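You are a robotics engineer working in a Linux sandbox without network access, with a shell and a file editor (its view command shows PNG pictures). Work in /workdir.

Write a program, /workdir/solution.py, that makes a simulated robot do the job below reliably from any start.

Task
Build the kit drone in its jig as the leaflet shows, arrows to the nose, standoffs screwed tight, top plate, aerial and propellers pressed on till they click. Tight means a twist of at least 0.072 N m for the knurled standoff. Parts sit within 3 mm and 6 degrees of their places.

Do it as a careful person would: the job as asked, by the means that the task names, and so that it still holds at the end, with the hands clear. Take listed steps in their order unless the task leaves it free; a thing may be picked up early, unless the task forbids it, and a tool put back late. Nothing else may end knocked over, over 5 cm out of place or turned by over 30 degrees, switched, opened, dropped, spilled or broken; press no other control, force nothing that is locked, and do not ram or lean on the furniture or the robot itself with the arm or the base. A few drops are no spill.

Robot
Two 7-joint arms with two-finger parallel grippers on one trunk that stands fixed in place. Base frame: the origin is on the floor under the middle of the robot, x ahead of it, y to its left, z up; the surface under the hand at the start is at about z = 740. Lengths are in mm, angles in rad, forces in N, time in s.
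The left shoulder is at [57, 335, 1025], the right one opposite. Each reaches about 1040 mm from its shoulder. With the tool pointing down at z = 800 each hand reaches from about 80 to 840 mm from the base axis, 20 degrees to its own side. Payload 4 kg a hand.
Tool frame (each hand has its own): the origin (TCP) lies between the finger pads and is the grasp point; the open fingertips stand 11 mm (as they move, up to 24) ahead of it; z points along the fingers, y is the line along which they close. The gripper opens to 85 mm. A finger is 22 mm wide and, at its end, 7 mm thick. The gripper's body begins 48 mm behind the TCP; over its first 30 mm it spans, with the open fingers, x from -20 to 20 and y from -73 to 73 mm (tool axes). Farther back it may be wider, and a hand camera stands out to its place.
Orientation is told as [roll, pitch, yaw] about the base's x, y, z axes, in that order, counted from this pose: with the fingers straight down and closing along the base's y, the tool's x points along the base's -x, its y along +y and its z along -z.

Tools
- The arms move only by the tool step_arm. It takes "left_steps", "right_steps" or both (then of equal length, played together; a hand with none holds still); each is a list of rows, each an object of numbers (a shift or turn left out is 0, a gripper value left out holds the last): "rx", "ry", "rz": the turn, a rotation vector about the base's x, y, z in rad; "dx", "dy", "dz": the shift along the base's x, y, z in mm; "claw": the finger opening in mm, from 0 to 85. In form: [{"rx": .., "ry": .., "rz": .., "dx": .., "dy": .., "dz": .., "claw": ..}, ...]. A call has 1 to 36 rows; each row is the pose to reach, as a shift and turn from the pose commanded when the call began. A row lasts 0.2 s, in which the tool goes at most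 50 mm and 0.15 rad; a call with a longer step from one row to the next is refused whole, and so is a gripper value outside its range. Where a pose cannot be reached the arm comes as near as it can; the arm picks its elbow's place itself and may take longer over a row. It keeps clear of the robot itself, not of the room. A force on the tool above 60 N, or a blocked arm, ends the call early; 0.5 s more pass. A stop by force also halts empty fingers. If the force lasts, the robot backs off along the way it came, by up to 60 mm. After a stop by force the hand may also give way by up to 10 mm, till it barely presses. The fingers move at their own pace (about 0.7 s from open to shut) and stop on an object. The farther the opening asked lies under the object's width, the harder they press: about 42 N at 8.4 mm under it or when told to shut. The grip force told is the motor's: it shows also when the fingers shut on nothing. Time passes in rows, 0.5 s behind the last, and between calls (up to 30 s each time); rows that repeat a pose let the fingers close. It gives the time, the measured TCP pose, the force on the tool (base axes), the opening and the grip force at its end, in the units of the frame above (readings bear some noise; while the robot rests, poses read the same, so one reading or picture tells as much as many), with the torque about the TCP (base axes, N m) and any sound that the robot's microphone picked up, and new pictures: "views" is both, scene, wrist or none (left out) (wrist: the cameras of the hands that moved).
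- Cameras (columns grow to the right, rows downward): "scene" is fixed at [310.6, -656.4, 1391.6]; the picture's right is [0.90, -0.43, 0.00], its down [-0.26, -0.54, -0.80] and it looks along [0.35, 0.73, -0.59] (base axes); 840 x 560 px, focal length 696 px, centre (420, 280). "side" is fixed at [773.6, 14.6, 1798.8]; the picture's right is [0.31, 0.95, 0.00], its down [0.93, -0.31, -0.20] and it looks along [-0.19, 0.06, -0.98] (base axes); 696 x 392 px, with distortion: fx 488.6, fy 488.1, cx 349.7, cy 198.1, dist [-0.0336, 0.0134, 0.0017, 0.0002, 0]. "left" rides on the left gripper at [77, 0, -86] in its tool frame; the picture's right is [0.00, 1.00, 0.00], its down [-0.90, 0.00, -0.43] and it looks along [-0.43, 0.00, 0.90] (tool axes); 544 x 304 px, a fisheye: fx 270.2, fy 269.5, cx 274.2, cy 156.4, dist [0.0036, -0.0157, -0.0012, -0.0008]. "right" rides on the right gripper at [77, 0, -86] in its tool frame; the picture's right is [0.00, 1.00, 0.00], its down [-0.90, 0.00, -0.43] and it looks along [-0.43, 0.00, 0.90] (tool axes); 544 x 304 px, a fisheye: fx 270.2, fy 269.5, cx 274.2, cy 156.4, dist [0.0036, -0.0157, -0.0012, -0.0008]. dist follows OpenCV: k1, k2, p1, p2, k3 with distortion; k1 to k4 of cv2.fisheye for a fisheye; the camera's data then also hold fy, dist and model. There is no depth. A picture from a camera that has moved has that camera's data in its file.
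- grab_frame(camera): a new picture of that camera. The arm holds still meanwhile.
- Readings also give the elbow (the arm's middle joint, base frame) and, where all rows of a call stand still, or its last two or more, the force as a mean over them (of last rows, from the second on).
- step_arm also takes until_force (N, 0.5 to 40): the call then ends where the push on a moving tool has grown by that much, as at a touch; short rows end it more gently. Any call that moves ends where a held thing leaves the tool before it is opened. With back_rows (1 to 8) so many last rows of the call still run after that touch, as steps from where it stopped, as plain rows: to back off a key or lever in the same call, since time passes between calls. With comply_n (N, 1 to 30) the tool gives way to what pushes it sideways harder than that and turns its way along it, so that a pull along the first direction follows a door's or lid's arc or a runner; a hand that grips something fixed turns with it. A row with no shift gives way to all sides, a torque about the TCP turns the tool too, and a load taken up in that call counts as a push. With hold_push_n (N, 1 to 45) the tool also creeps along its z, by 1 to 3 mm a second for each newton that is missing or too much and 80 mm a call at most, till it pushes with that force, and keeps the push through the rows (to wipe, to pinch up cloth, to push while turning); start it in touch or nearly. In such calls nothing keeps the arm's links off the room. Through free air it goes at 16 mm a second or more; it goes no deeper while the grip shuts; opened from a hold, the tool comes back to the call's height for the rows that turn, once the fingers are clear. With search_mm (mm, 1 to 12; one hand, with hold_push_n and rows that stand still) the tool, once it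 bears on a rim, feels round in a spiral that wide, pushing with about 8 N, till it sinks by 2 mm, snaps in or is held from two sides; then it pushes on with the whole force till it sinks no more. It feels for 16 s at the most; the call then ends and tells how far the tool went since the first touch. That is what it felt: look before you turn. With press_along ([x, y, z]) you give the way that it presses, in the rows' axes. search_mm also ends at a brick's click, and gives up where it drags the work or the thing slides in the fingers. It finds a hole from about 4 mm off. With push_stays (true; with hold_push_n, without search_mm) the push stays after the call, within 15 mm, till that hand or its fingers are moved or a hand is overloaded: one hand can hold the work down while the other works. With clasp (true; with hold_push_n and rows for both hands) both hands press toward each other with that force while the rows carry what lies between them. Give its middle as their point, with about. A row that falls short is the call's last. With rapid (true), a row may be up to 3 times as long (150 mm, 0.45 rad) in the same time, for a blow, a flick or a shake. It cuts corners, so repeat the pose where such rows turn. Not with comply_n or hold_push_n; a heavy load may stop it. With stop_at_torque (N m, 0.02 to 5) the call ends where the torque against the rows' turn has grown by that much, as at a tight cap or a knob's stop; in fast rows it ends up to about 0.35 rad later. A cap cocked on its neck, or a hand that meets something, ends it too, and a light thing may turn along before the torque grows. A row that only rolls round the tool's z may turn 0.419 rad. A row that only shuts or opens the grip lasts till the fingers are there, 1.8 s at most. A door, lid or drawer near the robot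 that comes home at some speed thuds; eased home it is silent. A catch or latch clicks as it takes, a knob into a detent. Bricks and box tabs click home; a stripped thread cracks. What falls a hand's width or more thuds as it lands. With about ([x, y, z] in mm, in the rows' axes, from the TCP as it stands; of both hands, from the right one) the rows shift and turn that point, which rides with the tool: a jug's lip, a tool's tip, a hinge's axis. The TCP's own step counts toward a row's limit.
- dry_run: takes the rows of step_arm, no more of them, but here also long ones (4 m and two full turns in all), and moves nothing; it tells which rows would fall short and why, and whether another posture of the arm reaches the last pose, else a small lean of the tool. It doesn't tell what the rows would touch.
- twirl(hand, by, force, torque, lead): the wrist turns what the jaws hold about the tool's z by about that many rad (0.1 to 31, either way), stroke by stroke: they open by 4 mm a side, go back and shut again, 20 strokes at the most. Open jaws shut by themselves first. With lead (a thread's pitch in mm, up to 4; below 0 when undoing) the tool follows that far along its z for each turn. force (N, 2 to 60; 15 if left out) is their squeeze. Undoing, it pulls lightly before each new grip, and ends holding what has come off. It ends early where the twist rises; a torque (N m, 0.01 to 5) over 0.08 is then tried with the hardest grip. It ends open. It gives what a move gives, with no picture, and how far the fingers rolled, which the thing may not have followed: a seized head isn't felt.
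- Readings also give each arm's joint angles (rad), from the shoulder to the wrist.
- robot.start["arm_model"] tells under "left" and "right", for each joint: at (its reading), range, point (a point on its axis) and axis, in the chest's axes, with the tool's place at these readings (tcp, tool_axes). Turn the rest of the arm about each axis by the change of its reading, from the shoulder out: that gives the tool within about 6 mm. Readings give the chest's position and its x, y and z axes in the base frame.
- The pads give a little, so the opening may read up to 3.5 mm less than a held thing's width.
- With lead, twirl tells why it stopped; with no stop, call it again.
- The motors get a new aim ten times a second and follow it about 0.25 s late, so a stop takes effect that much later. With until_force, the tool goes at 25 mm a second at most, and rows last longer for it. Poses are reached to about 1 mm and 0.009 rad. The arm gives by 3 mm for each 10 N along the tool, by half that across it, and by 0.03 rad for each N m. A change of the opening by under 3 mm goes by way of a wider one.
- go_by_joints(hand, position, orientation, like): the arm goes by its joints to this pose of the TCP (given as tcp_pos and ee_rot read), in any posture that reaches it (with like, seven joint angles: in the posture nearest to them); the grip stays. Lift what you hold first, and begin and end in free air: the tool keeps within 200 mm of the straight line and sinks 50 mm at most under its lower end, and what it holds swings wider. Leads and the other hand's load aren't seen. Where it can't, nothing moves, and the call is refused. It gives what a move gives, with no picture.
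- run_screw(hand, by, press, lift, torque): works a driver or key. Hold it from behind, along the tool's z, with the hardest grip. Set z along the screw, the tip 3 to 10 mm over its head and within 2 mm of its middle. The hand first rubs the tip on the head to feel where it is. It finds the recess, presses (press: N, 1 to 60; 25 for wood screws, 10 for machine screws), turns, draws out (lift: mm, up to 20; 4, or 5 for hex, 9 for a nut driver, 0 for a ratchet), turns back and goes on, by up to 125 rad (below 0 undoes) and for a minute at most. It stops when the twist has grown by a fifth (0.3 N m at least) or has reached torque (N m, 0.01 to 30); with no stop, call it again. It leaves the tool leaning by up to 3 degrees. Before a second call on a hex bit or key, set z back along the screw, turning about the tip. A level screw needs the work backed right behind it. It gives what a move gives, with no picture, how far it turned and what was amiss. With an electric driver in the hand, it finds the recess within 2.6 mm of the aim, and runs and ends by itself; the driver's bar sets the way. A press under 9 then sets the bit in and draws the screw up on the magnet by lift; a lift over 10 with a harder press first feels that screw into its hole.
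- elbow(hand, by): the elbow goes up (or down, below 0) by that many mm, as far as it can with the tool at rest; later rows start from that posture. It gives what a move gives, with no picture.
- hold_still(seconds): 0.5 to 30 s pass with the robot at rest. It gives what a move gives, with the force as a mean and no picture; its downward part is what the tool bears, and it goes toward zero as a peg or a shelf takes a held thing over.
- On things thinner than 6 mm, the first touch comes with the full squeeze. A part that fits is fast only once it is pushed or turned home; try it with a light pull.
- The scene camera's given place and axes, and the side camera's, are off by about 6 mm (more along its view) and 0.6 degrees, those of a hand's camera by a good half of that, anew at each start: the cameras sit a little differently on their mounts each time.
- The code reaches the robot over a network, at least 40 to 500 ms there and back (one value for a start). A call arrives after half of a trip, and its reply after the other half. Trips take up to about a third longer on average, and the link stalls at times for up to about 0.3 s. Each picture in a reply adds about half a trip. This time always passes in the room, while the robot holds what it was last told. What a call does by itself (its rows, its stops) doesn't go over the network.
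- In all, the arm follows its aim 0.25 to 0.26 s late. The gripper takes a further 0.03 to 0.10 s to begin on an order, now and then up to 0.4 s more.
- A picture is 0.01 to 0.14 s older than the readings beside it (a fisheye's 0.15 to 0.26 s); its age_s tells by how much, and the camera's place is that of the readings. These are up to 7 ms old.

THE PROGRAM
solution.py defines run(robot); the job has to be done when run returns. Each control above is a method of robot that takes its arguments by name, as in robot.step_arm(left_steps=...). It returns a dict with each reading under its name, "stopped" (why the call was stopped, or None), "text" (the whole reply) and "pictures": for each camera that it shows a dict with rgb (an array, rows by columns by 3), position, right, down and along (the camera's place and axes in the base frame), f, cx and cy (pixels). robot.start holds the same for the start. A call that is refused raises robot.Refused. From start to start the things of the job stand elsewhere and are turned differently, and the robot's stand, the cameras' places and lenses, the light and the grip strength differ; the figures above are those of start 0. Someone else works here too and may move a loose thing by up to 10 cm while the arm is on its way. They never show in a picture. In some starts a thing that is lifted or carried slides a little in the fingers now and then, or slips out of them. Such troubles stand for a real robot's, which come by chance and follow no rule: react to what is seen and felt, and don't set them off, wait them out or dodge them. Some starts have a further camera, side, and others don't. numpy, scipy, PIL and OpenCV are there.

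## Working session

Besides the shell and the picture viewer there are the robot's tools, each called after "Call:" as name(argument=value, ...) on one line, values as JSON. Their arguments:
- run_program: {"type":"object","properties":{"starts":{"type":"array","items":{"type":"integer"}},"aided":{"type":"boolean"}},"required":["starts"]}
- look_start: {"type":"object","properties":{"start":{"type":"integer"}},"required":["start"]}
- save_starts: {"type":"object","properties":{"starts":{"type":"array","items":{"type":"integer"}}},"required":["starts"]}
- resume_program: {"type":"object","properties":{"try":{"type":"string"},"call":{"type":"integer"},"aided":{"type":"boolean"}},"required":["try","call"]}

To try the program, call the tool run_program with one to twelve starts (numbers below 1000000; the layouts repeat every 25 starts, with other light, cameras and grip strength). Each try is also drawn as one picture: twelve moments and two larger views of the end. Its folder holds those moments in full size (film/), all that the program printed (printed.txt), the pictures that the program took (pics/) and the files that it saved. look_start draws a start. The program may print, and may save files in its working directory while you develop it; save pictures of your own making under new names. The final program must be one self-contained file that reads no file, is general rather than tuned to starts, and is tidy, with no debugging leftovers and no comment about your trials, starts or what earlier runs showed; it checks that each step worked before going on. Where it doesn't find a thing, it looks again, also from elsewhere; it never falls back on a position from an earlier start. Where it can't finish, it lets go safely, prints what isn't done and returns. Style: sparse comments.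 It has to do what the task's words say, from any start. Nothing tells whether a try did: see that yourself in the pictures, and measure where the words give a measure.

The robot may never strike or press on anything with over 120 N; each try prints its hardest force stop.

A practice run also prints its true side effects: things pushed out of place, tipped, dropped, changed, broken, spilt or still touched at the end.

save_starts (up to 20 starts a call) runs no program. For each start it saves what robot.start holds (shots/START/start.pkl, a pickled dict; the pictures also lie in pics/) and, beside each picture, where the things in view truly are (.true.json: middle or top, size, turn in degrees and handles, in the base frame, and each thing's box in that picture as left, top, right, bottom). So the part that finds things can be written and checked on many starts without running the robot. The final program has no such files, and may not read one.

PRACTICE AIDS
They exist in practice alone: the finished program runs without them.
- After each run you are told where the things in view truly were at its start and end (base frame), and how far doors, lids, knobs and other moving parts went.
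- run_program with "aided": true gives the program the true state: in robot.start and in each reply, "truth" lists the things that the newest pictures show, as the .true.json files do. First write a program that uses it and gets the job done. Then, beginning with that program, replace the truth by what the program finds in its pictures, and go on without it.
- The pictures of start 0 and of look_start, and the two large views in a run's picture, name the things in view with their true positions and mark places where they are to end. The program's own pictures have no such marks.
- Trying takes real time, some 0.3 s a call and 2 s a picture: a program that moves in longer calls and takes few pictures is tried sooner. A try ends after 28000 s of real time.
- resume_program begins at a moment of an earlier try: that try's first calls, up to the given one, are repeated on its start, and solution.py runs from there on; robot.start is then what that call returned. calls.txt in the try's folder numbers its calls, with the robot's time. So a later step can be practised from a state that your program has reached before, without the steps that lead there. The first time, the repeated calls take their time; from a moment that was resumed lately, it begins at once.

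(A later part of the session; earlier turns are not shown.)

Call:
run_program(starts=[102,106,107,108,110,111,112,113,114,116,117,118], aided=true)

```text
start 102: the program ran to its end; ended at 1526 s after 774 calls; force stops 0; side effects: none; picture: runs/021_start102/film.png
truly, at the start (base frame, mm): bottom plate middle [719.0, 114.0, 751.0], turned 7.0 degrees; motor arm middle [345.0, 208.0, 756.0], turned -29.0 degrees; motor arm middle [469.0, 396.0, 756.0], turned 30.0 degrees; motor arm middle [513.0, 202.0, 756.0], turned 149.0 degrees; motor arm middle [816.0, 341.0, 756.0], turned 134.0 degrees; motor board middle [599.0, 320.0, 744.0], turned -57.0 degrees; flight controller middle [680.0, 261.0, 744.0], turned -76.0 degrees; flight camera middle [609.0, 188.0, 749.0], turned 124.0 degrees; knurled standoff middle [648.0, -126.0, 756.0], turned 12.0 degrees; knurled standoff middle [778.0, -250.0, 756.0], turned 99.0 degrees; knurled standoff middle [647.0, -323.0, 756.0], turned 156.0 degrees; knurled standoff middle [679.0, -191.0, 756.0], turned 118.0 degrees; top plate middle [728.0, -62.0, 756.0], turned 9.0 degrees; plug-in aerial middle [721.0, -215.0, 784.0], turned -90.0 degrees; push-on propeller middle [515.0, -220.0, 761.0], turned -90.0 degrees; push-on propeller middle [477.0, -220.0, 761.0], turned -90.0 degrees
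truly, at the end (base frame, mm): bottom plate middle [564.0, 20.0, 761.0], turned -90.0 degrees; motor arm middle [619.0, -32.0, 769.0], turned -54.0 degrees; motor arm middle [504.0, -32.0, 769.0], turned -125.0 degrees; motor arm middle [504.0, 73.0, 769.0], turned 124.0 degrees; motor arm middle [619.0, 73.0, 769.0], turned 55.0 degrees; motor board middle [561.0, 21.0, 757.0], turned -90.0 degrees; flight controller middle [561.0, 21.0, 765.0], turned -90.0 degrees; flight camera middle [501.0, 20.0, 763.0], turned -90.0 degrees; knurled standoff middle [527.0, 1.0, 774.0], turned 20.0 degrees; knurled standoff middle [595.0, 1.0, 774.0], turned 97.0 degrees; knurled standoff middle [595.0, 39.0, 774.0], turned 169.0 degrees; knurled standoff middle [527.0, 39.0, 774.0], turned 114.0 degrees; top plate middle [553.0, 20.0, 789.0], turned -90.0 degrees; plug-in aerial middle [625.0, 20.0, 793.0], turned -67.0 degrees; push-on propeller middle [484.0, 102.0, 781.0], turned -56.0 degrees; push-on propeller middle [484.0, -61.0, 781.0], turned -125.0 degrees
done 18 1526.4 1776.9277818202972 70.59477813

start 106: the program ran to its end; ended at 2001 s after 915 calls; force stops 0; side effects: none; picture: runs/021_start106/film.png
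truly, at the start (base frame, mm): bottom plate middle [731.0, 161.0, 751.0], turned 0.0 degrees; motor arm middle [599.0, 199.0, 756.0], turned -8.0 degrees; motor arm middle [386.0, 175.0, 756.0], turned -93.0 degrees; motor arm middle [535.0, 386.0, 756.0], turned 152.0 degrees; motor arm middle [556.0, 283.0, 756.0], turned -159.0 degrees; motor board middle [631.0, 372.0, 744.0], turned -48.0 degrees; flight controller middle [380.0, 324.0, 744.0], turned 40.0 degrees; flight camera middle [738.0, 318.0, 749.0], turned 141.0 degrees; knurled standoff middle [366.0, 51.0, 756.0], turned -88.0 degrees; knurled standoff middle [649.0, -320.0, 756.0], turned 176.0 degrees; knurled standoff middle [662.0, -69.0, 756.0], turned -96.0 degrees; knurled standoff middle [417.0, -140.0, 756.0], turned 153.0 degrees; top plate middle [726.0, -20.0, 756.0], turned 0.0 degrees; plug-in aerial middle [721.0, -165.0, 784.0], turned -90.0 degrees; push-on propeller middle [515.0, -170.0, 761.0], turned -90.0 degrees; push-on propeller middle [477.0, -170.0, 761.0], turned -90.0 degrees
truly, at the end (base frame, mm): bottom plate middle [564.0, 70.0, 761.0], turned -90.0 degrees; motor arm middle [503.0, 122.0, 769.0], turned 127.0 degrees; motor arm middle [503.0, 18.0, 769.0], turned -125.0 degrees; motor arm middle [617.0, 17.0, 769.0], turned -56.0 degrees; motor arm middle [618.0, 122.0, 769.0], turned 55.0 degrees; motor board middle [561.0, 70.0, 757.0], turned -90.0 degrees; flight controller middle [561.0, 70.0, 765.0], turned -90.0 degrees; flight camera middle [501.0, 71.0, 763.0], turned -90.0 degrees; knurled standoff middle [527.0, 51.0, 774.0], turned -78.0 degrees; knurled standoff middle [595.0, 89.0, 774.0], turned 59.0 degrees; knurled standoff middle [527.0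, 89.0, 774.0], turned -94.0 degrees; knurled standoff middle [595.0, 51.0, 774.0], turned 149.0 degrees; top plate middle [553.0, 70.0, 789.0], turned -90.0 degrees; plug-in aerial middle [625.0, 70.0, 793.0], turned -61.0 degrees; push-on propeller middle [482.0, 150.0, 781.0], turned -48.0 degrees; push-on propeller middle [483.0, -11.0, 781.0], turned 55.0 degrees
Trying again: the right hand was stopped: stopped in row 7 (right hand): the held thing left the tool; the commanded pose is now the measured one.
Trying again: the standoff was not where it had been.
Trying again: the fingers did not close well on the standoff.
Trying again: the standoff has moved.
Trying again: the motor board slipped out of the fingers.
Trying again: the left hand was stopped: stopped in row 4 (left hand): the held thing left the tool; the commanded pose is now the measured one.
done 18 2000.4 2061.6003499031067 100.988279027

start 107: the program crashed; ended at 570 s after 292 calls; force stops 0; side effects: none; picture: runs/021_start107/film.png
truly, at the start (base frame, mm): bottom plate middle [772.0, 10.0, 751.0], turned 1.0 degrees; motor arm middle [629.0, 275.0, 756.0], turned 36.0 degrees; motor arm middle [752.0, 247.0, 756.0], turned 168.0 degrees; motor arm middle [652.0, 75.0, 756.0], turned 23.0 degrees; motor arm middle [472.0, 149.0, 756.0], turned -67.0 degrees; motor board middle [696.0, 166.0, 744.0], turned -102.0 degrees; flight controller middle [555.0, 177.0, 744.0], turned 175.0 degrees; flight camera middle [865.0, 217.0, 749.0], turned 90.0 degrees; knurled standoff middle [499.0, -417.0, 756.0], turned -95.0 degrees; knurled standoff middle [749.0, -486.0, 756.0], turned 152.0 degrees; knurled standoff middle [511.0, -212.0, 756.0], turned 153.0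 degrees; knurled standoff middle [364.0, -230.0, 756.0], turned -174.0 degrees; top plate middle [773.0, -167.0, 756.0], turned 5.0 degrees; plug-in aerial middle [771.0, -315.0, 784.0], turned -90.0 degrees; push-on propeller middle [565.0, -320.0, 761.0], turned -90.0 degrees; push-on propeller middle [527.0, -320.0, 761.0], turned -90.0 degrees
truly, at the end (base frame, mm): bottom plate middle [614.0, -80.0, 761.0], turned -90.0 degrees; motor arm middle [668.0, -133.0, 769.0], turned -55.0 degrees; motor arm middle [554.0, -132.0, 769.0], turned -125.0 degrees; motor arm middle [553.0, -27.0, 769.0], turned 125.0 degrees; motor arm middle [472.0, 149.0, 756.0], turned -67.0 degrees; motor board middle [696.0, 166.0, 744.0], turned -102.0 degrees; flight controller middle [555.0, 177.0, 744.0], turned 175.0 degrees; flight camera middle [865.0, 217.0, 749.0], turned 90.0 degrees; knurled standoff middle [499.0, -417.0, 756.0], turned -95.0 degrees; knurled standoff middle [749.0, -486.0, 756.0], turned 152.0 degrees; knurled standoff middle [511.0, -212.0, 756.0], turned 153.0 degrees; knurled standoff middle [364.0, -230.0, 756.0], turned -174.0 degrees; top plate middle [773.0, -167.0, 756.0], turned 5.0 degrees; plug-in aerial middle [771.0, -315.0, 784.0], turned -90.0 degrees; push-on propeller middle [565.0, -320.0, 761.0], turned -90.0 degrees; push-on propeller middle [527.0, -320.0, 761.0], turned -90.0 degrees
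Trying again: the blue arm was not where it had been.
Traceback (most recent call last):
  File "solution.py", line 1567, in run
    if not builder.install(seat):
           ~~~~~~~~~~~~~~~^^^^^^
  File "solution.py", line 1549, in install
    if self.attempt(seat, goal):
       ~~~~~~~~~~~~^^^^^^^^^^^^
  File "solution.py", line 1521, in attempt
    self.pick(hand, grip)
    ~~~~~~~~~^^^^^^^^^^^^
  File "solution.py", line 1371, in pick
    if hand.move(T, stride=5, until_force=4)["stopped"] and not hand.near(T, 2, 0.03):
       ~~~~~~~~~^^^^^^^^^^^^^^^^^^^^^^^^^^^^
  File "solution.py", line 781, in move
    reply = self.play(poses[first:first + 36], None if first else claw, **options)
  File "solution.py", line 736, in play
    reply = self.link.call("step_arm", **{f"{self.name}_steps": rows}, **options)
  File "solution.py", line 655, in call
    reply = getattr(self.robot, control)(**arguments)
Refused: row 1 steps farther than a row can; nothing moved

start 108: the program ran to its end; ended at 1739 s after 821 calls; force stops 0; side effects: none; picture: runs/021_start108/film.png
truly, at the start (base frame, mm): bottom plate middle [781.0, 11.0, 751.0], turned 0.0 degrees; motor arm middle [453.0, 52.0, 756.0], turned 75.0 degrees; motor arm middle [512.0, 211.0, 756.0], turned -172.0 degrees; motor arm middle [753.0, 149.0, 756.0], turned -58.0 degrees; motor arm middle [613.0, 160.0, 756.0], turned -78.0 degrees; motor board middle [777.0, 295.0, 744.0], turned 48.0 degrees; flight controller middle [677.0, 320.0, 744.0], turned 107.0 degrees; flight camera middle [610.0, 73.0, 749.0], turned -85.0 degrees; knurled standoff middle [663.0, -221.0, 756.0], turned -80.0 degrees; knurled standoff middle [460.0, -102.0, 756.0], turned -117.0 degrees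; knurled standoff middle [745.0, -424.0, 756.0], turned -137.0 degrees; knurled standoff middle [390.0, -280.0, 756.0], turned 161.0 degrees; top plate middle [771.0, -171.0, 756.0], turned 2.0 degrees; plug-in aerial middle [771.0, -315.0, 784.0], turned -90.0 degrees; push-on propeller middle [565.0, -320.0, 761.0], turned -90.0 degrees; push-on propeller middle [527.0, -320.0, 761.0], turned -90.0 degrees
truly, at the end (base frame, mm): bottom plate middle [614.0, -80.0, 761.0], turned -90.0 degrees; motor arm middle [552.0, -28.0, 769.0], turned 127.0 degrees; motor arm middle [667.0, -27.0, 769.0], turned 57.0 degrees; motor arm middle [669.0, -132.0, 769.0], turned -54.0 degrees; motor arm middle [553.0, -133.0, 769.0], turned -124.0 degrees; motor board middle [611.0, -80.0, 757.0], turned -90.0 degrees; flight controller middle [611.0, -80.0, 765.0], turned -90.0 degrees; flight camera middle [550.0, -80.0, 763.0], turned -89.0 degrees; knurled standoff middle [576.0, -61.0, 774.0], turned -80.0 degrees; knurled standoff middle [577.0, -99.0, 774.0], turned -132.0 degrees; knurled standoff middle [644.0, -61.0, 774.0], turned -153.0 degrees; knurled standoff middle [645.0, -99.0, 774.0], turned 137.0 degrees; top plate middle [603.0, -80.0, 789.0], turned -90.0 degrees; plug-in aerial middle [674.0, -80.0, 793.0], turned -62.0 degrees; push-on propeller middle [531.0, -1.0, 781.0], turned -55.0 degrees; push-on propeller middle [534.0, -162.0, 781.0], turned -124.0 degrees
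Trying again: the blue arm did not go in.
Trying again: the orange arm has moved.
done 18 1739.2 1858.2008047103882 72.036255871

start 110: the program crashed; ended at 364 s after 181 calls; force stops 0; side effects: none; picture: runs/021_start110/film.png
truly, at the start (base frame, mm): bottom plate middle [784.0, -59.0, 751.0], turned 1.0 degrees; motor arm middle [517.0, 131.0, 756.0], turned -55.0 degrees; motor arm middle [631.0, 126.0, 756.0], turned 65.0 degrees; motor arm middle [689.0, 246.0, 756.0], turned -114.0 degrees; motor arm middle [405.0, -133.0, 756.0], turned -127.0 degrees; motor board middle [751.0, 92.0, 744.0], turned -180.0 degrees; flight controller middle [604.0, 23.0, 744.0], turned -89.0 degrees; flight camera middle [878.0, 137.0, 749.0], turned 139.0 degrees; knurled standoff middle [675.0, 32.0, 756.0], turned -68.0 degrees; knurled standoff middle [497.0, -272.0, 756.0], turned -129.0 degrees; knurled standoff middle [758.0, -316.0, 756.0], turned -111.0 degrees; knurled standoff middle [610.0, -247.0, 756.0], turned -125.0 degrees; top plate middle [781.0, -224.0, 756.0], turned -6.0 degrees; plug-in aerial middle [771.0, -365.0, 784.0], turned -90.0 degrees; push-on propeller middle [565.0, -370.0, 761.0], turned -90.0 degrees; push-on propeller middle [466.0, -359.0, 745.0], turned -91.0 degrees
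truly, at the end (base frame, mm): bottom plate middle [614.0, -130.0, 761.0], turned -90.0 degrees; motor arm middle [517.0, 131.0, 756.0], turned -55.0 degrees; motor arm middle [631.0, 126.0, 756.0], turned 65.0 degrees; motor arm middle [689.0, 246.0, 756.0], turned -114.0 degrees; motor arm middle [553.0, -182.0, 769.0], turned -125.0 degrees; motor board middle [751.0, 92.0, 744.0], turned -180.0 degrees; flight controller middle [604.0, 23.0, 744.0], turned -89.0 degrees; flight camera middle [878.0, 137.0, 749.0], turned 139.0 degrees; knurled standoff middle [675.0, 32.0, 756.0], turned -68.0 degrees; knurled standoff middle [497.0, -272.0, 756.0], turned -129.0 degrees; knurled standoff middle [758.0, -316.0, 756.0], turned -111.0 degrees; knurled standoff middle [610.0, -247.0, 756.0], turned -125.0 degrees; top plate middle [781.0, -224.0, 756.0], turned -6.0 degrees; plug-in aerial middle [771.0, -365.0, 784.0], turned -90.0 degrees; push-on propeller middle [565.0, -370.0, 761.0], turned -90.0 degrees; push-on propeller middle [466.0, -359.0, 745.0], turned -91.0 degrees
Trying again: the fingers did not close well on the bottom plate.
Traceback (most recent call last):
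  File "solution.py", line 1567, in run
    if not builder.install(seat):
           ~~~~~~~~~~~~~~~^^^^^^
  File "solution.py", line 1549, in install
    if self.attempt(seat, goal):
       ~~~~~~~~~~~~^^^^^^^^^^^^
  File "solution.py", line 1521, in attempt
    self.pick(hand, grip)
    ~~~~~~~~~^^^^^^^^^^^^
  File "solution.py", line 1371, in pick
    if hand.move(T, stride=5, until_force=4)["stopped"] and not hand.near(T, 2, 0.03):
       ~~~~~~~~~^^^^^^^^^^^^^^^^^^^^^^^^^^^^
  File "solution.py", line 781, in move
    reply = self.play(poses[first:first + 36], None if first else claw, **options)
  File "solution.py", line 736, in play
    reply = self.link.call("step_arm", **{f"{self.name}_steps": rows}, **options)
  File "solution.py", line 655, in call
    reply = getattr(self.robot, control)(**arguments)
Refused: row 1 steps farther than a row can; nothing moved

start 111: the program ran to its end; ended at 1501 s after 735 calls; force stops 0; side effects: none; picture: runs/021_start111/film.png
truly, at the start (base frame, mm): bottom plate middle [730.0, 117.0, 751.0], turned 4.0 degrees; motor arm middle [335.0, 191.0, 756.0], turned 131.0 degrees; motor arm middle [408.0, -45.0, 756.0], turned 122.0 degrees; motor arm middle [634.0, 200.0, 756.0], turned -103.0 degrees; motor arm middle [720.0, 422.0, 756.0], turned -162.0 degrees; motor board middle [422.0, 193.0, 744.0], turned 92.0 degrees; flight controller middle [464.0, 366.0, 744.0], turned -125.0 degrees; flight camera middle [690.0, 312.0, 749.0], turned -158.0 degrees; knurled standoff middle [585.0, -114.0, 756.0], turned 135.0 degrees; knurled standoff middle [689.0, 10.0, 756.0], turned -153.0 degrees; knurled standoff middle [344.0, -219.0, 756.0], turned -53.0 degrees; knurled standoff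 middle [698.0, -165.0, 756.0], turned 92.0 degrees; top plate middle [719.0, -75.0, 756.0], turned 4.0 degrees; plug-in aerial middle [721.0, -215.0, 784.0], turned -90.0 degrees; push-on propeller middle [515.0, -220.0, 761.0], turned -90.0 degrees; push-on propeller middle [477.0, -220.0, 761.0], turned -90.0 degrees
truly, at the end (base frame, mm): bottom plate middle [564.0, 20.0, 761.0], turned -90.0 degrees; motor arm middle [618.0, -32.0, 769.0], turned -54.0 degrees; motor arm middle [504.0, -33.0, 769.0], turned -124.0 degrees; motor arm middle [503.0, 72.0, 769.0], turned 125.0 degrees; motor arm middle [618.0, 72.0, 769.0], turned 55.0 degrees; motor board middle [561.0, 20.0, 757.0], turned -90.0 degrees; flight controller middle [561.0, 19.0, 765.0], turned -90.0 degrees; flight camera middle [500.0, 19.0, 763.0], turned -90.0 degrees; knurled standoff middle [527.0, 1.0, 774.0], turned 110.0 degrees; knurled standoff middle [527.0, 39.0, 774.0], turned -158.0 degrees; knurled standoff middle [595.0, 39.0, 774.0], turned -94.0 degrees; knurled standoff middle [595.0, 1.0, 774.0], turned 84.0 degrees; top plate middle [553.0, 20.0, 789.0], turned -90.0 degrees; plug-in aerial middle [624.0, 20.0, 793.0], turned -68.0 degrees; push-on propeller middle [483.0, 100.0, 781.0], turned -56.0 degrees; push-on propeller middle [484.0, -62.0, 781.0], turned -125.0 degrees
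done 18 1500.6 1706.7576158046722 68.249254377

start 112: the program ran to its end; ended at 1772 s after 895 calls; force stops 0; side effects: none; picture: runs/021_start112/film.png
truly, at the start (base frame, mm): bottom plate middle [717.0, 122.0, 751.0], turned 9.0 degrees; motor arm middle [610.0, 382.0, 756.0], turned 35.0 degrees; motor arm middle [692.0, 281.0, 756.0], turned -178.0 degrees; motor arm middle [382.0, 168.0, 756.0], turned -120.0 degrees; motor arm middle [398.0, 52.0, 756.0], turned 52.0 degrees; motor board middle [568.0, 170.0, 744.0], turned 161.0 degrees; flight controller middle [812.0, 276.0, 744.0], turned -36.0 degrees; flight camera middle [740.0, 353.0, 749.0], turned -121.0 degrees; knurled standoff middle [769.0, -284.0, 756.0], turned 158.0 degrees; knurled standoff middle [368.0, -38.0, 756.0], turned 165.0 degrees; knurled standoff middle [597.0, -314.0, 756.0], turned -115.0 degrees; knurled standoff middle [631.0, -119.0, 756.0], turned 143.0 degrees; top plate middle [726.0, -70.0, 756.0], turned 0.0 degrees; plug-in aerial middle [721.0, -215.0, 784.0], turned -90.0 degrees; push-on propeller middle [515.0, -220.0, 761.0], turned -90.0 degrees; push-on propeller middle [477.0, -220.0, 761.0], turned -90.0 degrees
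truly, at the end (base frame, mm): bottom plate middle [563.0, 20.0, 761.0], turned -90.0 degrees; motor arm middle [619.0, -33.0, 769.0], turned -54.0 degrees; motor arm middle [617.0, 73.0, 769.0], turned 56.0 degrees; motor arm middle [502.0, 71.0, 769.0], turned 127.0 degrees; motor arm middle [503.0, -33.0, 769.0], turned -126.0 degrees; motor board middle [561.0, 20.0, 757.0], turned -90.0 degrees; flight controller middle [560.0, 20.0, 765.0], turned -90.0 degrees; flight camera middle [501.0, 19.0, 763.0], turned -90.0 degrees; knurled standoff middle [594.0, 39.0, 774.0], turned 165.0 degrees; knurled standoff middle [526.0, 39.0, 774.0], turned 141.0 degrees; knurled standoff middle [594.0, 1.0, 774.0], turned -113.0 degrees; knurled standoff middle [527.0, 1.0, 774.0], turned 133.0 degrees; top plate middle [552.0, 20.0, 789.0], turned -90.0 degrees; plug-in aerial middle [624.0, 19.0, 794.0], turned -62.0 degrees; push-on propeller middle [640.0, -61.0, 781.0], turned -56.0 degrees; push-on propeller middle [482.0, -61.0, 781.0], turned -125.0 degrees
Trying again: the blue arm did not go in.
Trying again: the blue arm did not go in.
done 18 1771.5 2043.1586518287659 92.789736155

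start 113: the program crashed; ended at 1411 s after 737 calls; force stops 0; side effects: none; picture: runs/021_start113/film.png
truly, at the start (base frame, mm): bottom plate middle [730.0, 38.0, 751.0], turned 0.0 degrees; motor arm middle [377.0, -163.0, 756.0], turned 0.0 degrees; motor arm middle [459.0, 334.0, 756.0], turned -157.0 degrees; motor arm middle [664.0, 204.0, 756.0], turned 115.0 degrees; motor arm middle [517.0, 165.0, 756.0], turned -112.0 degrees; motor board middle [630.0, 103.0, 744.0], turned -171.0 degrees; flight controller middle [728.0, 377.0, 744.0], turned -150.0 degrees; flight camera middle [811.0, 232.0, 749.0], turned -61.0 degrees; knurled standoff middle [309.0, -224.0, 756.0], turned 74.0 degrees; knurled standoff middle [367.0, -41.0, 756.0], turned -71.0 degrees; knurled standoff middle [680.0, -322.0, 756.0], turned 41.0 degrees; knurled standoff middle [436.0, -388.0, 756.0], turned 150.0 degrees; top plate middle [726.0, -120.0, 756.0], turned 0.0 degrees; plug-in aerial middle [721.0, -265.0, 784.0], turned -90.0 degrees; push-on propeller middle [515.0, -270.0, 761.0], turned -90.0 degrees; push-on propeller middle [439.0, -281.0, 745.0], turned -68.0 degrees
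truly, at the end (base frame, mm): bottom plate middle [564.0, -30.0, 761.0], turned -90.0 degrees; motor arm middle [503.0, 22.0, 769.0], turned 125.0 degrees; motor arm middle [619.0, 22.0, 769.0], turned 54.0 degrees; motor arm middle [618.0, -83.0, 769.0], turned -56.0 degrees; motor arm middle [503.0, -83.0, 769.0], turned -125.0 degrees; motor board middle [561.0, -30.0, 757.0], turned -90.0 degrees; flight controller middle [561.0, -31.0, 765.0], turned -90.0 degrees; flight camera middle [501.0, -31.0, 763.0], turned -90.0 degrees; knurled standoff middle [527.0, -11.0, 774.0], turned 95.0 degrees; knurled standoff middle [527.0, -49.0, 774.0], turned -73.0 degrees; knurled standoff middle [595.0, -49.0, 774.0], turned 53.0 degrees; knurled standoff middle [595.0, -11.0, 774.0], turned 168.0 degrees; top plate middle [553.0, -30.0, 789.0], turned -90.0 degrees; plug-in aerial middle [624.0, -31.0, 793.0], turned -69.0 degrees; push-on propeller middle [483.0, 51.0, 781.0], turned -55.0 degrees; push-on propeller middle [354.0, -174.0, 748.0], turned -130.0 degrees
Traceback (most recent call last):
  File "solution.py", line 1567, in run
    if not builder.install(seat):
           ~~~~~~~~~~~~~~~^^^^^^
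  File "solution.py", line 1549, in install
    if self.attempt(seat, goal):
       ~~~~~~~~~~~~^^^^^^^^^^^^
  File "solution.py", line 1518, in attempt
    self.fetch(part)
    ~~~~~~~~~~^^^^^^
  File "solution.py", line 1426, in fetch
    self.pick(hand, grip)
    ~~~~~~~~~^^^^^^^^^^^^
  File "solution.py", line 1371, in pick
    if hand.move(T, stride=5, until_force=4)["stopped"] and not hand.near(T, 2, 0.03):
       ~~~~~~~~~^^^^^^^^^^^^^^^^^^^^^^^^^^^^
  File "solution.py", line 781, in move
    reply = self.play(poses[first:first + 36], None if first else claw, **options)
  File "solution.py", line 736, in play
    reply = self.link.call("step_arm", **{f"{self.name}_steps": rows}, **options)
  File "solution.py", line 655, in call
    reply = getattr(self.robot, control)(**arguments)
Refused: row 1 steps farther than a row can; nothing moved

start 114: the program ran to its end; ended at 2676 s after 1323 calls; force stops 0; side effects: none; picture: runs/021_start114/film.png
truly, at the start (base frame, mm): bottom plate middle [725.0, 137.0, 751.0], turned -3.0 degrees; motor arm middle [314.0, 75.0, 756.0], turned -32.0 degrees; motor arm middle [558.0, 180.0, 756.0], turned 60.0 degrees; motor arm middle [737.0, 400.0, 756.0], turned -44.0 degrees; motor arm middle [597.0, 307.0, 756.0], turned 164.0 degrees; motor board middle [424.0, 273.0, 744.0], turned 72.0 degrees; flight controller middle [458.0, 378.0, 744.0], turned 4.0 degrees; flight camera middle [899.0, 262.0, 749.0], turned 59.0 degrees; knurled standoff middle [623.0, -238.0, 762.0], turned -116.0 degrees; knurled standoff middle [460.0, -324.0, 756.0], turned -120.0 degrees; knurled standoff middle [405.0, -29.0, 756.0], turned -92.0 degrees; knurled standoff middle [799.0, -313.0, 756.0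], turned 79.0 degrees; top plate middle [733.0, -62.0, 756.0], turned 3.0 degrees; plug-in aerial middle [721.0, -215.0, 784.0], turned -90.0 degrees; push-on propeller middle [515.0, -220.0, 761.0], turned -90.0 degrees; push-on propeller middle [477.0, -220.0, 761.0], turned -90.0 degrees
truly, at the end (base frame, mm): bottom plate middle [564.0, 20.0, 761.0], turned -90.0 degrees; motor arm middle [502.0, 72.0, 769.0], turned 127.0 degrees; motor arm middle [503.0, -33.0, 769.0], turned -126.0 degrees; motor arm middle [620.0, -31.0, 769.0], turned -52.0 degrees; motor arm middle [619.0, 73.0, 769.0], turned 53.0 degrees; motor board middle [560.0, 20.0, 757.0], turned -90.0 degrees; flight controller middle [560.0, 20.0, 765.0], turned -90.0 degrees; flight camera middle [500.0, 20.0, 763.0], turned -90.0 degrees; knurled standoff middle [526.0, 39.0, 774.0], turned -82.0 degrees; knurled standoff middle [595.0, 1.0, 774.0], turned -100.0 degrees; knurled standoff middle [527.0, 1.0, 774.0], turned -80.0 degrees; knurled standoff middle [594.0, 39.0, 774.0], turned 106.0 degrees; top plate middle [553.0, 20.0, 789.0], turned -91.0 degrees; plug-in aerial middle [625.0, 21.0, 794.0], turned -75.0 degrees; push-on propeller middle [482.0, 100.0, 781.0], turned -57.0 degrees; push-on propeller middle [477.0, -220.0, 761.0], turned -90.0 degrees
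Trying again: the orange arm did not go in.
Trying again: the orange arm did not go in.
Trying again: the blue arm has moved.
Trying again: the blue arm did not go in.
Trying again: the blue arm did not go in.
Trying again: a finger met something beside the camera.
Trying again: the camera was not where it had been.
Trying again: the camera has moved.
Trying again: a finger met something beside the camera.
Trying again: a finger met something beside the top plate.
Trying again: a finger met something beside the top plate.
Trying again: a finger met something beside the top plate.
Trying again: a finger met something beside the top plate.
not done: orange propeller
done 14 2675.5 2894.021563768387 176.905713142

start 116: the program crashed; ended at 523 s after 259 calls; force stops 0; side effects: none; picture: runs/021_start116/film.png
truly, at the start (base frame, mm): bottom plate middle [787.0, 63.0, 751.0], turned 6.0 degrees; motor arm middle [549.0, 282.0, 756.0], turned 9.0 degrees; motor arm middle [364.0, 32.0, 756.0], turned -101.0 degrees; motor arm middle [490.0, 189.0, 756.0], turned -110.0 degrees; motor arm middle [434.0, -76.0, 756.0], turned -34.0 degrees; motor board middle [838.0, 226.0, 744.0], turned -35.0 degrees; flight controller middle [523.0, 76.0, 744.0], turned 37.0 degrees; flight camera middle [644.0, 100.0, 749.0], turned -70.0 degrees; knurled standoff middle [368.0, -168.0, 756.0], turned 110.0 degrees; knurled standoff middle [763.0, -76.0, 756.0], turned 46.0 degrees; knurled standoff middle [618.0, -220.0, 756.0], turned -172.0 degrees; knurled standoff middle [724.0, -239.0, 756.0], turned 101.0 degrees; top plate middle [776.0, -170.0, 756.0], turned 0.0 degrees; plug-in aerial middle [771.0, -315.0, 784.0], turned -90.0 degrees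; push-on propeller middle [565.0, -320.0, 761.0], turned -90.0 degrees; push-on propeller middle [497.0, -325.0, 745.0], turned -86.0 degrees
truly, at the end (base frame, mm): bottom plate middle [614.0, -79.0, 761.0], turned -90.0 degrees; motor arm middle [554.0, -26.0, 769.0], turned 125.0 degrees; motor arm middle [364.0, 32.0, 756.0], turned -101.0 degrees; motor arm middle [490.0, 189.0, 756.0], turned -110.0 degrees; motor arm middle [554.0, -132.0, 769.0], turned -124.0 degrees; motor board middle [838.0, 226.0, 744.0], turned -35.0 degrees; flight controller middle [523.0, 76.0, 744.0], turned 37.0 degrees; flight camera middle [644.0, 100.0, 749.0], turned -70.0 degrees; knurled standoff middle [368.0, -168.0, 756.0], turned 110.0 degrees; knurled standoff middle [763.0, -76.0, 756.0], turned 46.0 degrees; knurled standoff middle [618.0, -220.0, 756.0], turned -172.0 degrees; knurled standoff middle [724.0, -239.0, 756.0], turned 101.0 degrees; top plate middle [776.0, -170.0, 756.0], turned 0.0 degrees; plug-in aerial middle [771.0, -315.0, 784.0], turned -90.0 degrees; push-on propeller middle [565.0, -320.0, 761.0], turned -90.0 degrees; push-on propeller middle [497.0, -325.0, 745.0], turned -86.0 degrees
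Trying again: the orange arm was not where it had been.
Traceback (most recent call last):
  File "solution.py", line 1567, in run
    if not builder.install(seat):
           ~~~~~~~~~~~~~~~^^^^^^
  File "solution.py", line 1549, in install
    if self.attempt(seat, goal):
       ~~~~~~~~~~~~^^^^^^^^^^^^
  File "solution.py", line 1521, in attempt
    self.pick(hand, grip)
    ~~~~~~~~~^^^^^^^^^^^^
  File "solution.py", line 1371, in pick
    if hand.move(T, stride=5, until_force=4)["stopped"] and not hand.near(T, 2, 0.03):
       ~~~~~~~~~^^^^^^^^^^^^^^^^^^^^^^^^^^^^
  File "solution.py", line 781, in move
    reply = self.play(poses[first:first + 36], None if first else claw, **options)
  File "solution.py", line 736, in play
    reply = self.link.call("step_arm", **{f"{self.name}_steps": rows}, **options)
  File "solution.py", line 655, in call
    reply = getattr(self.robot, control)(**arguments)
Refused: row 1 steps farther than a row can; nothing moved

start 117: the program crashed; ended at 481 s after 273 calls; force stops 0; side effects: none; picture: runs/021_start117/film.png
truly, at the start (base frame, mm): bottom plate middle [758.0, -20.0, 751.0], turned -174.0 degrees; motor arm middle [398.0, -260.0, 756.0], turned 12.0 degrees; motor arm middle [429.0, -125.0, 756.0], turned 109.0 degrees; motor arm middle [599.0, 195.0, 756.0], turned -11.0 degrees; motor arm middle [375.0, -2.0, 756.0], turned -7.0 degrees; motor board middle [565.0, 87.0, 744.0], turned 11.0 degrees; flight controller middle [506.0, 13.0, 744.0], turned -18.0 degrees; flight camera middle [819.0, 158.0, 749.0], turned 94.0 degrees; knurled standoff middle [765.0, -447.0, 756.0], turned -75.0 degrees; knurled standoff middle [820.0, -354.0, 756.0], turned 163.0 degrees; knurled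 standoff middle [695.0, -275.0, 756.0], turned -44.0 degrees; knurled standoff middle [880.0, -371.0, 756.0], turned -71.0 degrees; top plate middle [777.0, -223.0, 756.0], turned -5.0 degrees; plug-in aerial middle [771.0, -365.0, 784.0], turned -90.0 degrees; push-on propeller middle [565.0, -370.0, 761.0], turned -90.0 degrees; push-on propeller middle [527.0, -370.0, 761.0], turned -90.0 degrees
truly, at the end (base frame, mm): bottom plate middle [614.0, -130.0, 761.0], turned -90.0 degrees; motor arm middle [554.0, -77.0, 769.0], turned 125.0 degrees; motor arm middle [554.0, -182.0, 769.0], turned -125.0 degrees; motor arm middle [599.0, 195.0, 756.0], turned -11.0 degrees; motor arm middle [375.0, -2.0, 756.0], turned -7.0 degrees; motor board middle [565.0, 87.0, 744.0], turned 11.0 degrees; flight controller middle [506.0, 13.0, 744.0], turned -18.0 degrees; flight camera middle [819.0, 158.0, 749.0], turned 94.0 degrees; knurled standoff middle [765.0, -447.0, 756.0], turned -75.0 degrees; knurled standoff middle [820.0, -354.0, 756.0], turned 163.0 degrees; knurled standoff middle [695.0, -275.0, 756.0], turned -44.0 degrees; knurled standoff middle [880.0, -371.0, 756.0], turned -71.0 degrees; top plate middle [777.0, -223.0, 756.0], turned -5.0 degrees; plug-in aerial middle [771.0, -365.0, 784.0], turned -90.0 degrees; push-on propeller middle [565.0, -370.0, 761.0], turned -90.0 degrees; push-on propeller middle [527.0, -370.0, 761.0], turned -90.0 degrees
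Trying again: the fingers did not close well on the bottom plate.
Trying again: the orange arm was not where it had been.
Traceback (most recent call last):
  File "solution.py", line 1567, in run
    if not builder.install(seat):
           ~~~~~~~~~~~~~~~^^^^^^
  File "solution.py", line 1549, in install
    if self.attempt(seat, goal):
       ~~~~~~~~~~~~^^^^^^^^^^^^
  File "solution.py", line 1521, in attempt
    self.pick(hand, grip)
    ~~~~~~~~~^^^^^^^^^^^^
  File "solution.py", line 1371, in pick
    if hand.move(T, stride=5, until_force=4)["stopped"] and not hand.near(T, 2, 0.03):
       ~~~~~~~~~^^^^^^^^^^^^^^^^^^^^^^^^^^^^
  File "solution.py", line 781, in move
    reply = self.play(poses[first:first + 36], None if first else claw, **options)
  File "solution.py", line 736, in play
    reply = self.link.call("step_arm", **{f"{self.name}_steps": rows}, **options)
  File "solution.py", line 655, in call
    reply = getattr(self.robot, control)(**arguments)
Refused: row 1 steps farther than a row can; nothing moved

start 118: the program ran to its end; ended at 1845 s after 866 calls; force stops 0; side effects: none; picture: runs/021_start118/film.png
truly, at the start (base frame, mm): bottom plate middle [772.0, 149.0, 751.0], turned 7.0 degrees; motor arm middle [357.0, 102.0, 756.0], turned 106.0 degrees; motor arm middle [612.0, -150.0, 756.0], turned -175.0 degrees; motor arm middle [639.0, 206.0, 756.0], turned 125.0 degrees; motor arm middle [526.0, 129.0, 756.0], turned -16.0 degrees; motor board middle [433.0, 85.0, 744.0], turned 124.0 degrees; flight controller middle [828.0, 268.0, 744.0], turned -154.0 degrees; flight camera middle [565.0, 317.0, 749.0], turned 174.0 degrees; knurled standoff middle [478.0, -15.0, 756.0], turned -70.0 degrees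; knurled standoff middle [485.0, -110.0, 756.0], turned -27.0 degrees; knurled standoff middle [767.0, -201.0, 756.0], turned 109.0 degrees; knurled standoff middle [465.0, -288.0, 756.0], turned -7.0 degrees; top plate middle [782.0, -115.0, 756.0], turned 2.0 degrees; plug-in aerial middle [771.0, -265.0, 784.0], turned -90.0 degrees; push-on propeller middle [565.0, -270.0, 761.0], turned -90.0 degrees; push-on propeller middle [527.0, -270.0, 761.0], turned -90.0 degrees
truly, at the end (base frame, mm): bottom plate middle [614.0, -30.0, 761.0], turned -90.0 degrees; motor arm middle [668.0, -82.0, 769.0], turned -54.0 degrees; motor arm middle [667.0, 24.0, 769.0], turned 57.0 degrees; motor arm middle [553.0, 22.0, 769.0], turned 124.0 degrees; motor arm middle [553.0, -82.0, 769.0], turned -126.0 degrees; motor board middle [611.0, -29.0, 757.0], turned -90.0 degrees; flight controller middle [610.0, -30.0, 765.0], turned -90.0 degrees; flight camera middle [551.0, -30.0, 763.0], turned -91.0 degrees; knurled standoff middle [577.0, -49.0, 774.0], turned -98.0 degrees; knurled standoff middle [577.0, -11.0, 774.0], turned -30.0 degrees; knurled standoff middle [645.0, -49.0, 774.0], turned 96.0 degrees; knurled standoff middle [645.0, -11.0, 774.0], turned 2.0 degrees; top plate middle [603.0, -30.0, 789.0], turned -90.0 degrees; plug-in aerial middle [675.0, -30.0, 793.0], turned -65.0 degrees; push-on propeller middle [533.0, 51.0, 781.0], turned -56.0 degrees; push-on propeller middle [532.0, -110.0, 781.0], turned -125.0 degrees
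Trying again: the standoff did not go in.
done 18 1845.0 2032.7303051948547 70.404684485
```

```bash
cd /workdir; ls; wc -l src/*.py dev/*; cat src/e_hand.py
```

```text
dev
pics
runs
shots
solution.py
src
start0
tmp
    75 src/a_geom.py
   162 src/b_shape.py
   146 src/c_parts.py
   239 src/d_view.py
   191 src/e_hand.py
   198 src/f_find.py
   200 src/g_bench.py
   361 src/h_build.py
    57 dev/an.py
    57 dev/base.py
    66 dev/cam.py
    82 dev/exp_base.py
    52 dev/hooks.py
     6 dev/mk.sh
    55 dev/pf.py
    64 dev/pmodels.py
  2011 total


# ---------------------------------------------------------------- the arms

DOWN = np.diag([-1.0, 1, -1])
UPPER_ARM, FOREARM, WRIST = 420.8, 314.4, 309.5


class Setback(Exception):
    """A step did not work out; the caller may try it again."""


def aim(at, yaw, lean=(0, 0, 0)):
    return pose(at, turn(lean) @ turn(Z * yaw) @ DOWN)


def lean_and_yaw(T):
    lean = unit(np.cross(-Z, T[:3, 2])) * np.arccos(np.clip(-T[2, 2], -1, 1))
    return lean, heading(turn(-lean) @ T[:3, :3] @ DOWN)


def nearest_turn(angle, to):
    return to + (angle - to + np.pi) % (2 * np.pi) - np.pi


class Link:
    """The robot with its newest readings and a count of the clicks heard."""

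    def __init__(self, robot):
        self.robot, self.state, self.clicks = robot, dict(robot.start), 0

    def call(self, control, **arguments):
        reply = getattr(self.robot, control)(**arguments)
        self.state.update(reply)
        self.clicks += any(sound in str(reply.get("heard")) for sound in ("snap", "click"))
        trace(control, arguments, reply)  # DEV
        return reply


class Hand:
    def __init__(self, link, name):
        self.link, self.name = link, name
        self.side = 1 if name == "left" else -1
        self.shoulder = np.array(link.state["chest position"]) + (60, 330 * self.side, 0)
        self.camera, self.biases = Camera(), []
        self.order, self.doubt, self.load = self.tool, 1.0, None
        self.park = aim((300, 470 * self.side, 960), 0)

    def read(self, key):
        return np.array(self.link.state[f"{self.name}_{key}"], float)

    @property
    def opening(self):
        return float(np.clip(self.read("opening"), 0, 85))

    @property
    def reading(self):
        return pose(self.read("tcp_pos"), Rotation.from_euler("xyz", self.read("ee_rot")).as_matrix() @ DOWN)

    @property
    def tool(self):
        return nudged(self.reading, np.mean(self.biases or [0], 0) + self.camera.bias)

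    @property
    def parked(self):
        return self.near(self.park, 30, np.inf)

    def look(self):
        self.link.call("hold_still", seconds=0.5)
        picture = self.link.call("grab_frame", camera=self.name)["pictures"][self.name]
        view = View(picture, self.camera, self.opening)
        self.biases.append(offset(self.reading, view.reading))
        keep(view, picture, self)  # DEV
        return view

    def posture(self, T):
        """With the elbow up: shoulder-to-wrist distance, bend of the wrist, and its roll from the stop."""
        span = T[:3, 3] - WRIST * T[:3, 2] - self.shoulder
        reach, out = norm(span), unit(span)
        d = min(reach, UPPER_ARM + FOREARM)
        along = min((UPPER_ARM ** 2 - FOREARM ** 2 + d ** 2) / (2 * d), UPPER_ARM)
        forearm = unit(span - out * along - unit(Z - out * out[2]) * np.sqrt(UPPER_ARM ** 2 - along ** 2))
        hinge = np.cross(forearm, T[:3, 2])
        roll = np.arctan2(-hinge @ T[:3, 0], hinge @ T[:3, 1]) % (2 * np.pi)
        return reach, np.arccos(np.clip(forearm @ T[:3, 2], -1, 1)), roll

    def strain(self, T):
        """How awkward a tool pose is: 0 for easy, infinite for out of reach."""
        reach, bend, roll = self.posture(T)
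        if not (265 < reach < 727 and 0.2 < bend < 1.97):
            return np.inf
        return float(ramp(reach, 670, 727) ** 2 + ramp(reach, 340, 265) + ramp(bend, 1.8, 1.97)
                     + ramp(abs(roll - np.pi), np.pi - 0.4, np.pi))

    def eased(self, T, about):
        """The tool pose, leaned about a point toward the shoulder as far as the reach asks for."""
        axis = unit(np.cross(Z, self.shoulder - about))
        poses = [pose(about, turn(axis * angle)) @ pose(-about) @ T for angle in np.arange(0, 0.9, 0.05)]
        return next((P for P in poses if self.posture(P)[0] < 705), poses[-1])

    def rolled(self, T, roll):
        return T @ pose(rot=turn(Z * (self.posture(T)[2] - roll)))

    @property
    def roll(self):
        return nearest_turn(self.posture(self.order)[2], np.pi - self.side * self.read("joint angles")[6])

    def play(self, poses, claw=None, **options):
        """Runs through tool poses, one a row."""
        start = self.order
        rows = [dict(zip(("dx", "dy", "dz", "rx", "ry", "rz"), offset(start, T).tolist())) for T in poses]
        if claw is not None:
            rows[0]["claw"] = float(np.clip(claw, 0, 85))
        reply = self.link.call("step_arm", **{f"{self.name}_steps": rows}, **options)
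        way = offset(start, poses[-1])
        if not reply["stopped"]:
            self.order = poses[-1]
            if way.any():
                self.follow(0.03 + (norm(way[:3]) / 120) ** 2 + norm(way[3:]) ** 2)
        elif "row's line" in reply["stopped"] and norm(way[3:]) < 0.05:
            share = offset(start, self.tool)[:3] @ way[:3] / (way[:3] @ way[:3] + 1e-9)
            self.order = nudged(start, way * np.r_[[share] * 3, [np.clip(share, 0, 1)] * 3])
        else:
            self.follow()
        return reply

    def follow(self, drift=100.0):
        """Rows count from the commanded pose; the tool scatters round it, so it is tracked with a filter."""
        miss = offset(self.order, self.tool)
        if drift < 10 and norm(self.read("contact_force")) > 2.5:
            return
        self.doubt += drift + (norm(miss[:3]) > 2.5 or norm(miss[3:]) > 0.02) * 10
        gain = self.doubt / (self.doubt + 0.3)
        self.doubt *= 1 - gain
        self.order = nudged(self.order, gain * miss)

    def path(self, *goals, stride=40):
        """Tool poses on the way through some goals, turning the way that keeps the wrist off its stop."""
        start, roll, poses = self.order, self.roll, []
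        for goal in goals:
            (lean0, yaw0), (lean1, yaw1) = lean_and_yaw(start), lean_and_yaw(goal)
            shift, twist = goal[:3, 3] - start[:3, 3], nearest_turn(yaw1 - yaw0, 0)

            def between(count):
                return [aim(start[:3, 3] + shift * s, yaw0 + twist * s, lean0 + (lean1 - lean0) * s)
                        for s in np.arange(1, count + 1) / count]

            before, roll = roll, np.unwrap([roll] + [self.posture(T)[2] for T in between(8)])[-1]
            if abs(roll - np.pi) > np.pi + 0.4 * (abs(roll - before) < 0.4):
                back = 2 * np.pi * np.sign(roll - np.pi)
                twist, roll = twist - back, roll - back
            poses += between(int(np.ceil(max(norm(shift) / stride, (norm(lean1 - lean0) + abs(twist)) / 0.14) - 1e-6)))
            start = goal
        return poses or [start]

    def move(self, *goals, claw=None, stride=40, **options):
        poses = self.path(*goals, stride=stride)
        for first in range(0, len(poses), 36):
            reply = self.play(poses[first:first + 36], None if first else claw, **options)
            if reply["stopped"]:
                break
        return reply

    def near(self, goal, shift, angle):
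        miss = offset(self.tool, goal)
        return norm(miss[:3]) < shift and norm(miss[3:]) < angle

    def grip(self, opening):
        return self.play([self.order] * 2, opening)


def hand_boxes(narrow, wide):
    """Boxes round the hand, as low and high corners, while its opening goes from wide to narrow."""
    tip, inner, outer = fingertip(narrow), narrow / 2, wide / 2
    boxes = [(-20, 20, -73, 73, -78, -45), (-38, 38, -42, 42, -140, -75), (40, 103, -16, 16, -135, -77),
             (-57, -38, -20, 20, -138, -92), (-48, 48, -48, 48, -330, -135), (40, 92, -47, 47, -180, -138)]
    for s, (half, thick, back) in itertools.product((1, -1), ((11.2, 7.5, 0), (8, 10.5, 7), (8, 15, 17), (20, 33, 39))):
        boxes.append((-half, half, s * inner, s * (outer + thick), -48, tip - back))
    return np.sort(np.reshape(boxes, (-1, 3, 2)), 2).transpose(0, 2, 1)


def box_corners(boxes):
    return np.concatenate([boxes[:, pick, range(3)] for pick in itertools.product((0, 1), repeat=3)])


def gap(boxes, T, points):
    """How far the nearest of the points is from boxes placed at T; below zero inside one."""
    local = apply(inverse(T), points)
    local = local[((local > boxes.min((0, 1)) - 20) & (local < boxes.max((0, 1)) + 20)).all(1)].T
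    outside = [abs(local[k] - boxes[:, :, k].mean(1)[:, None]) - np.diff(boxes[:, :, k]) / 2 for k in range(3)]
    return np.max(outside, 0).min(initial=20)
```

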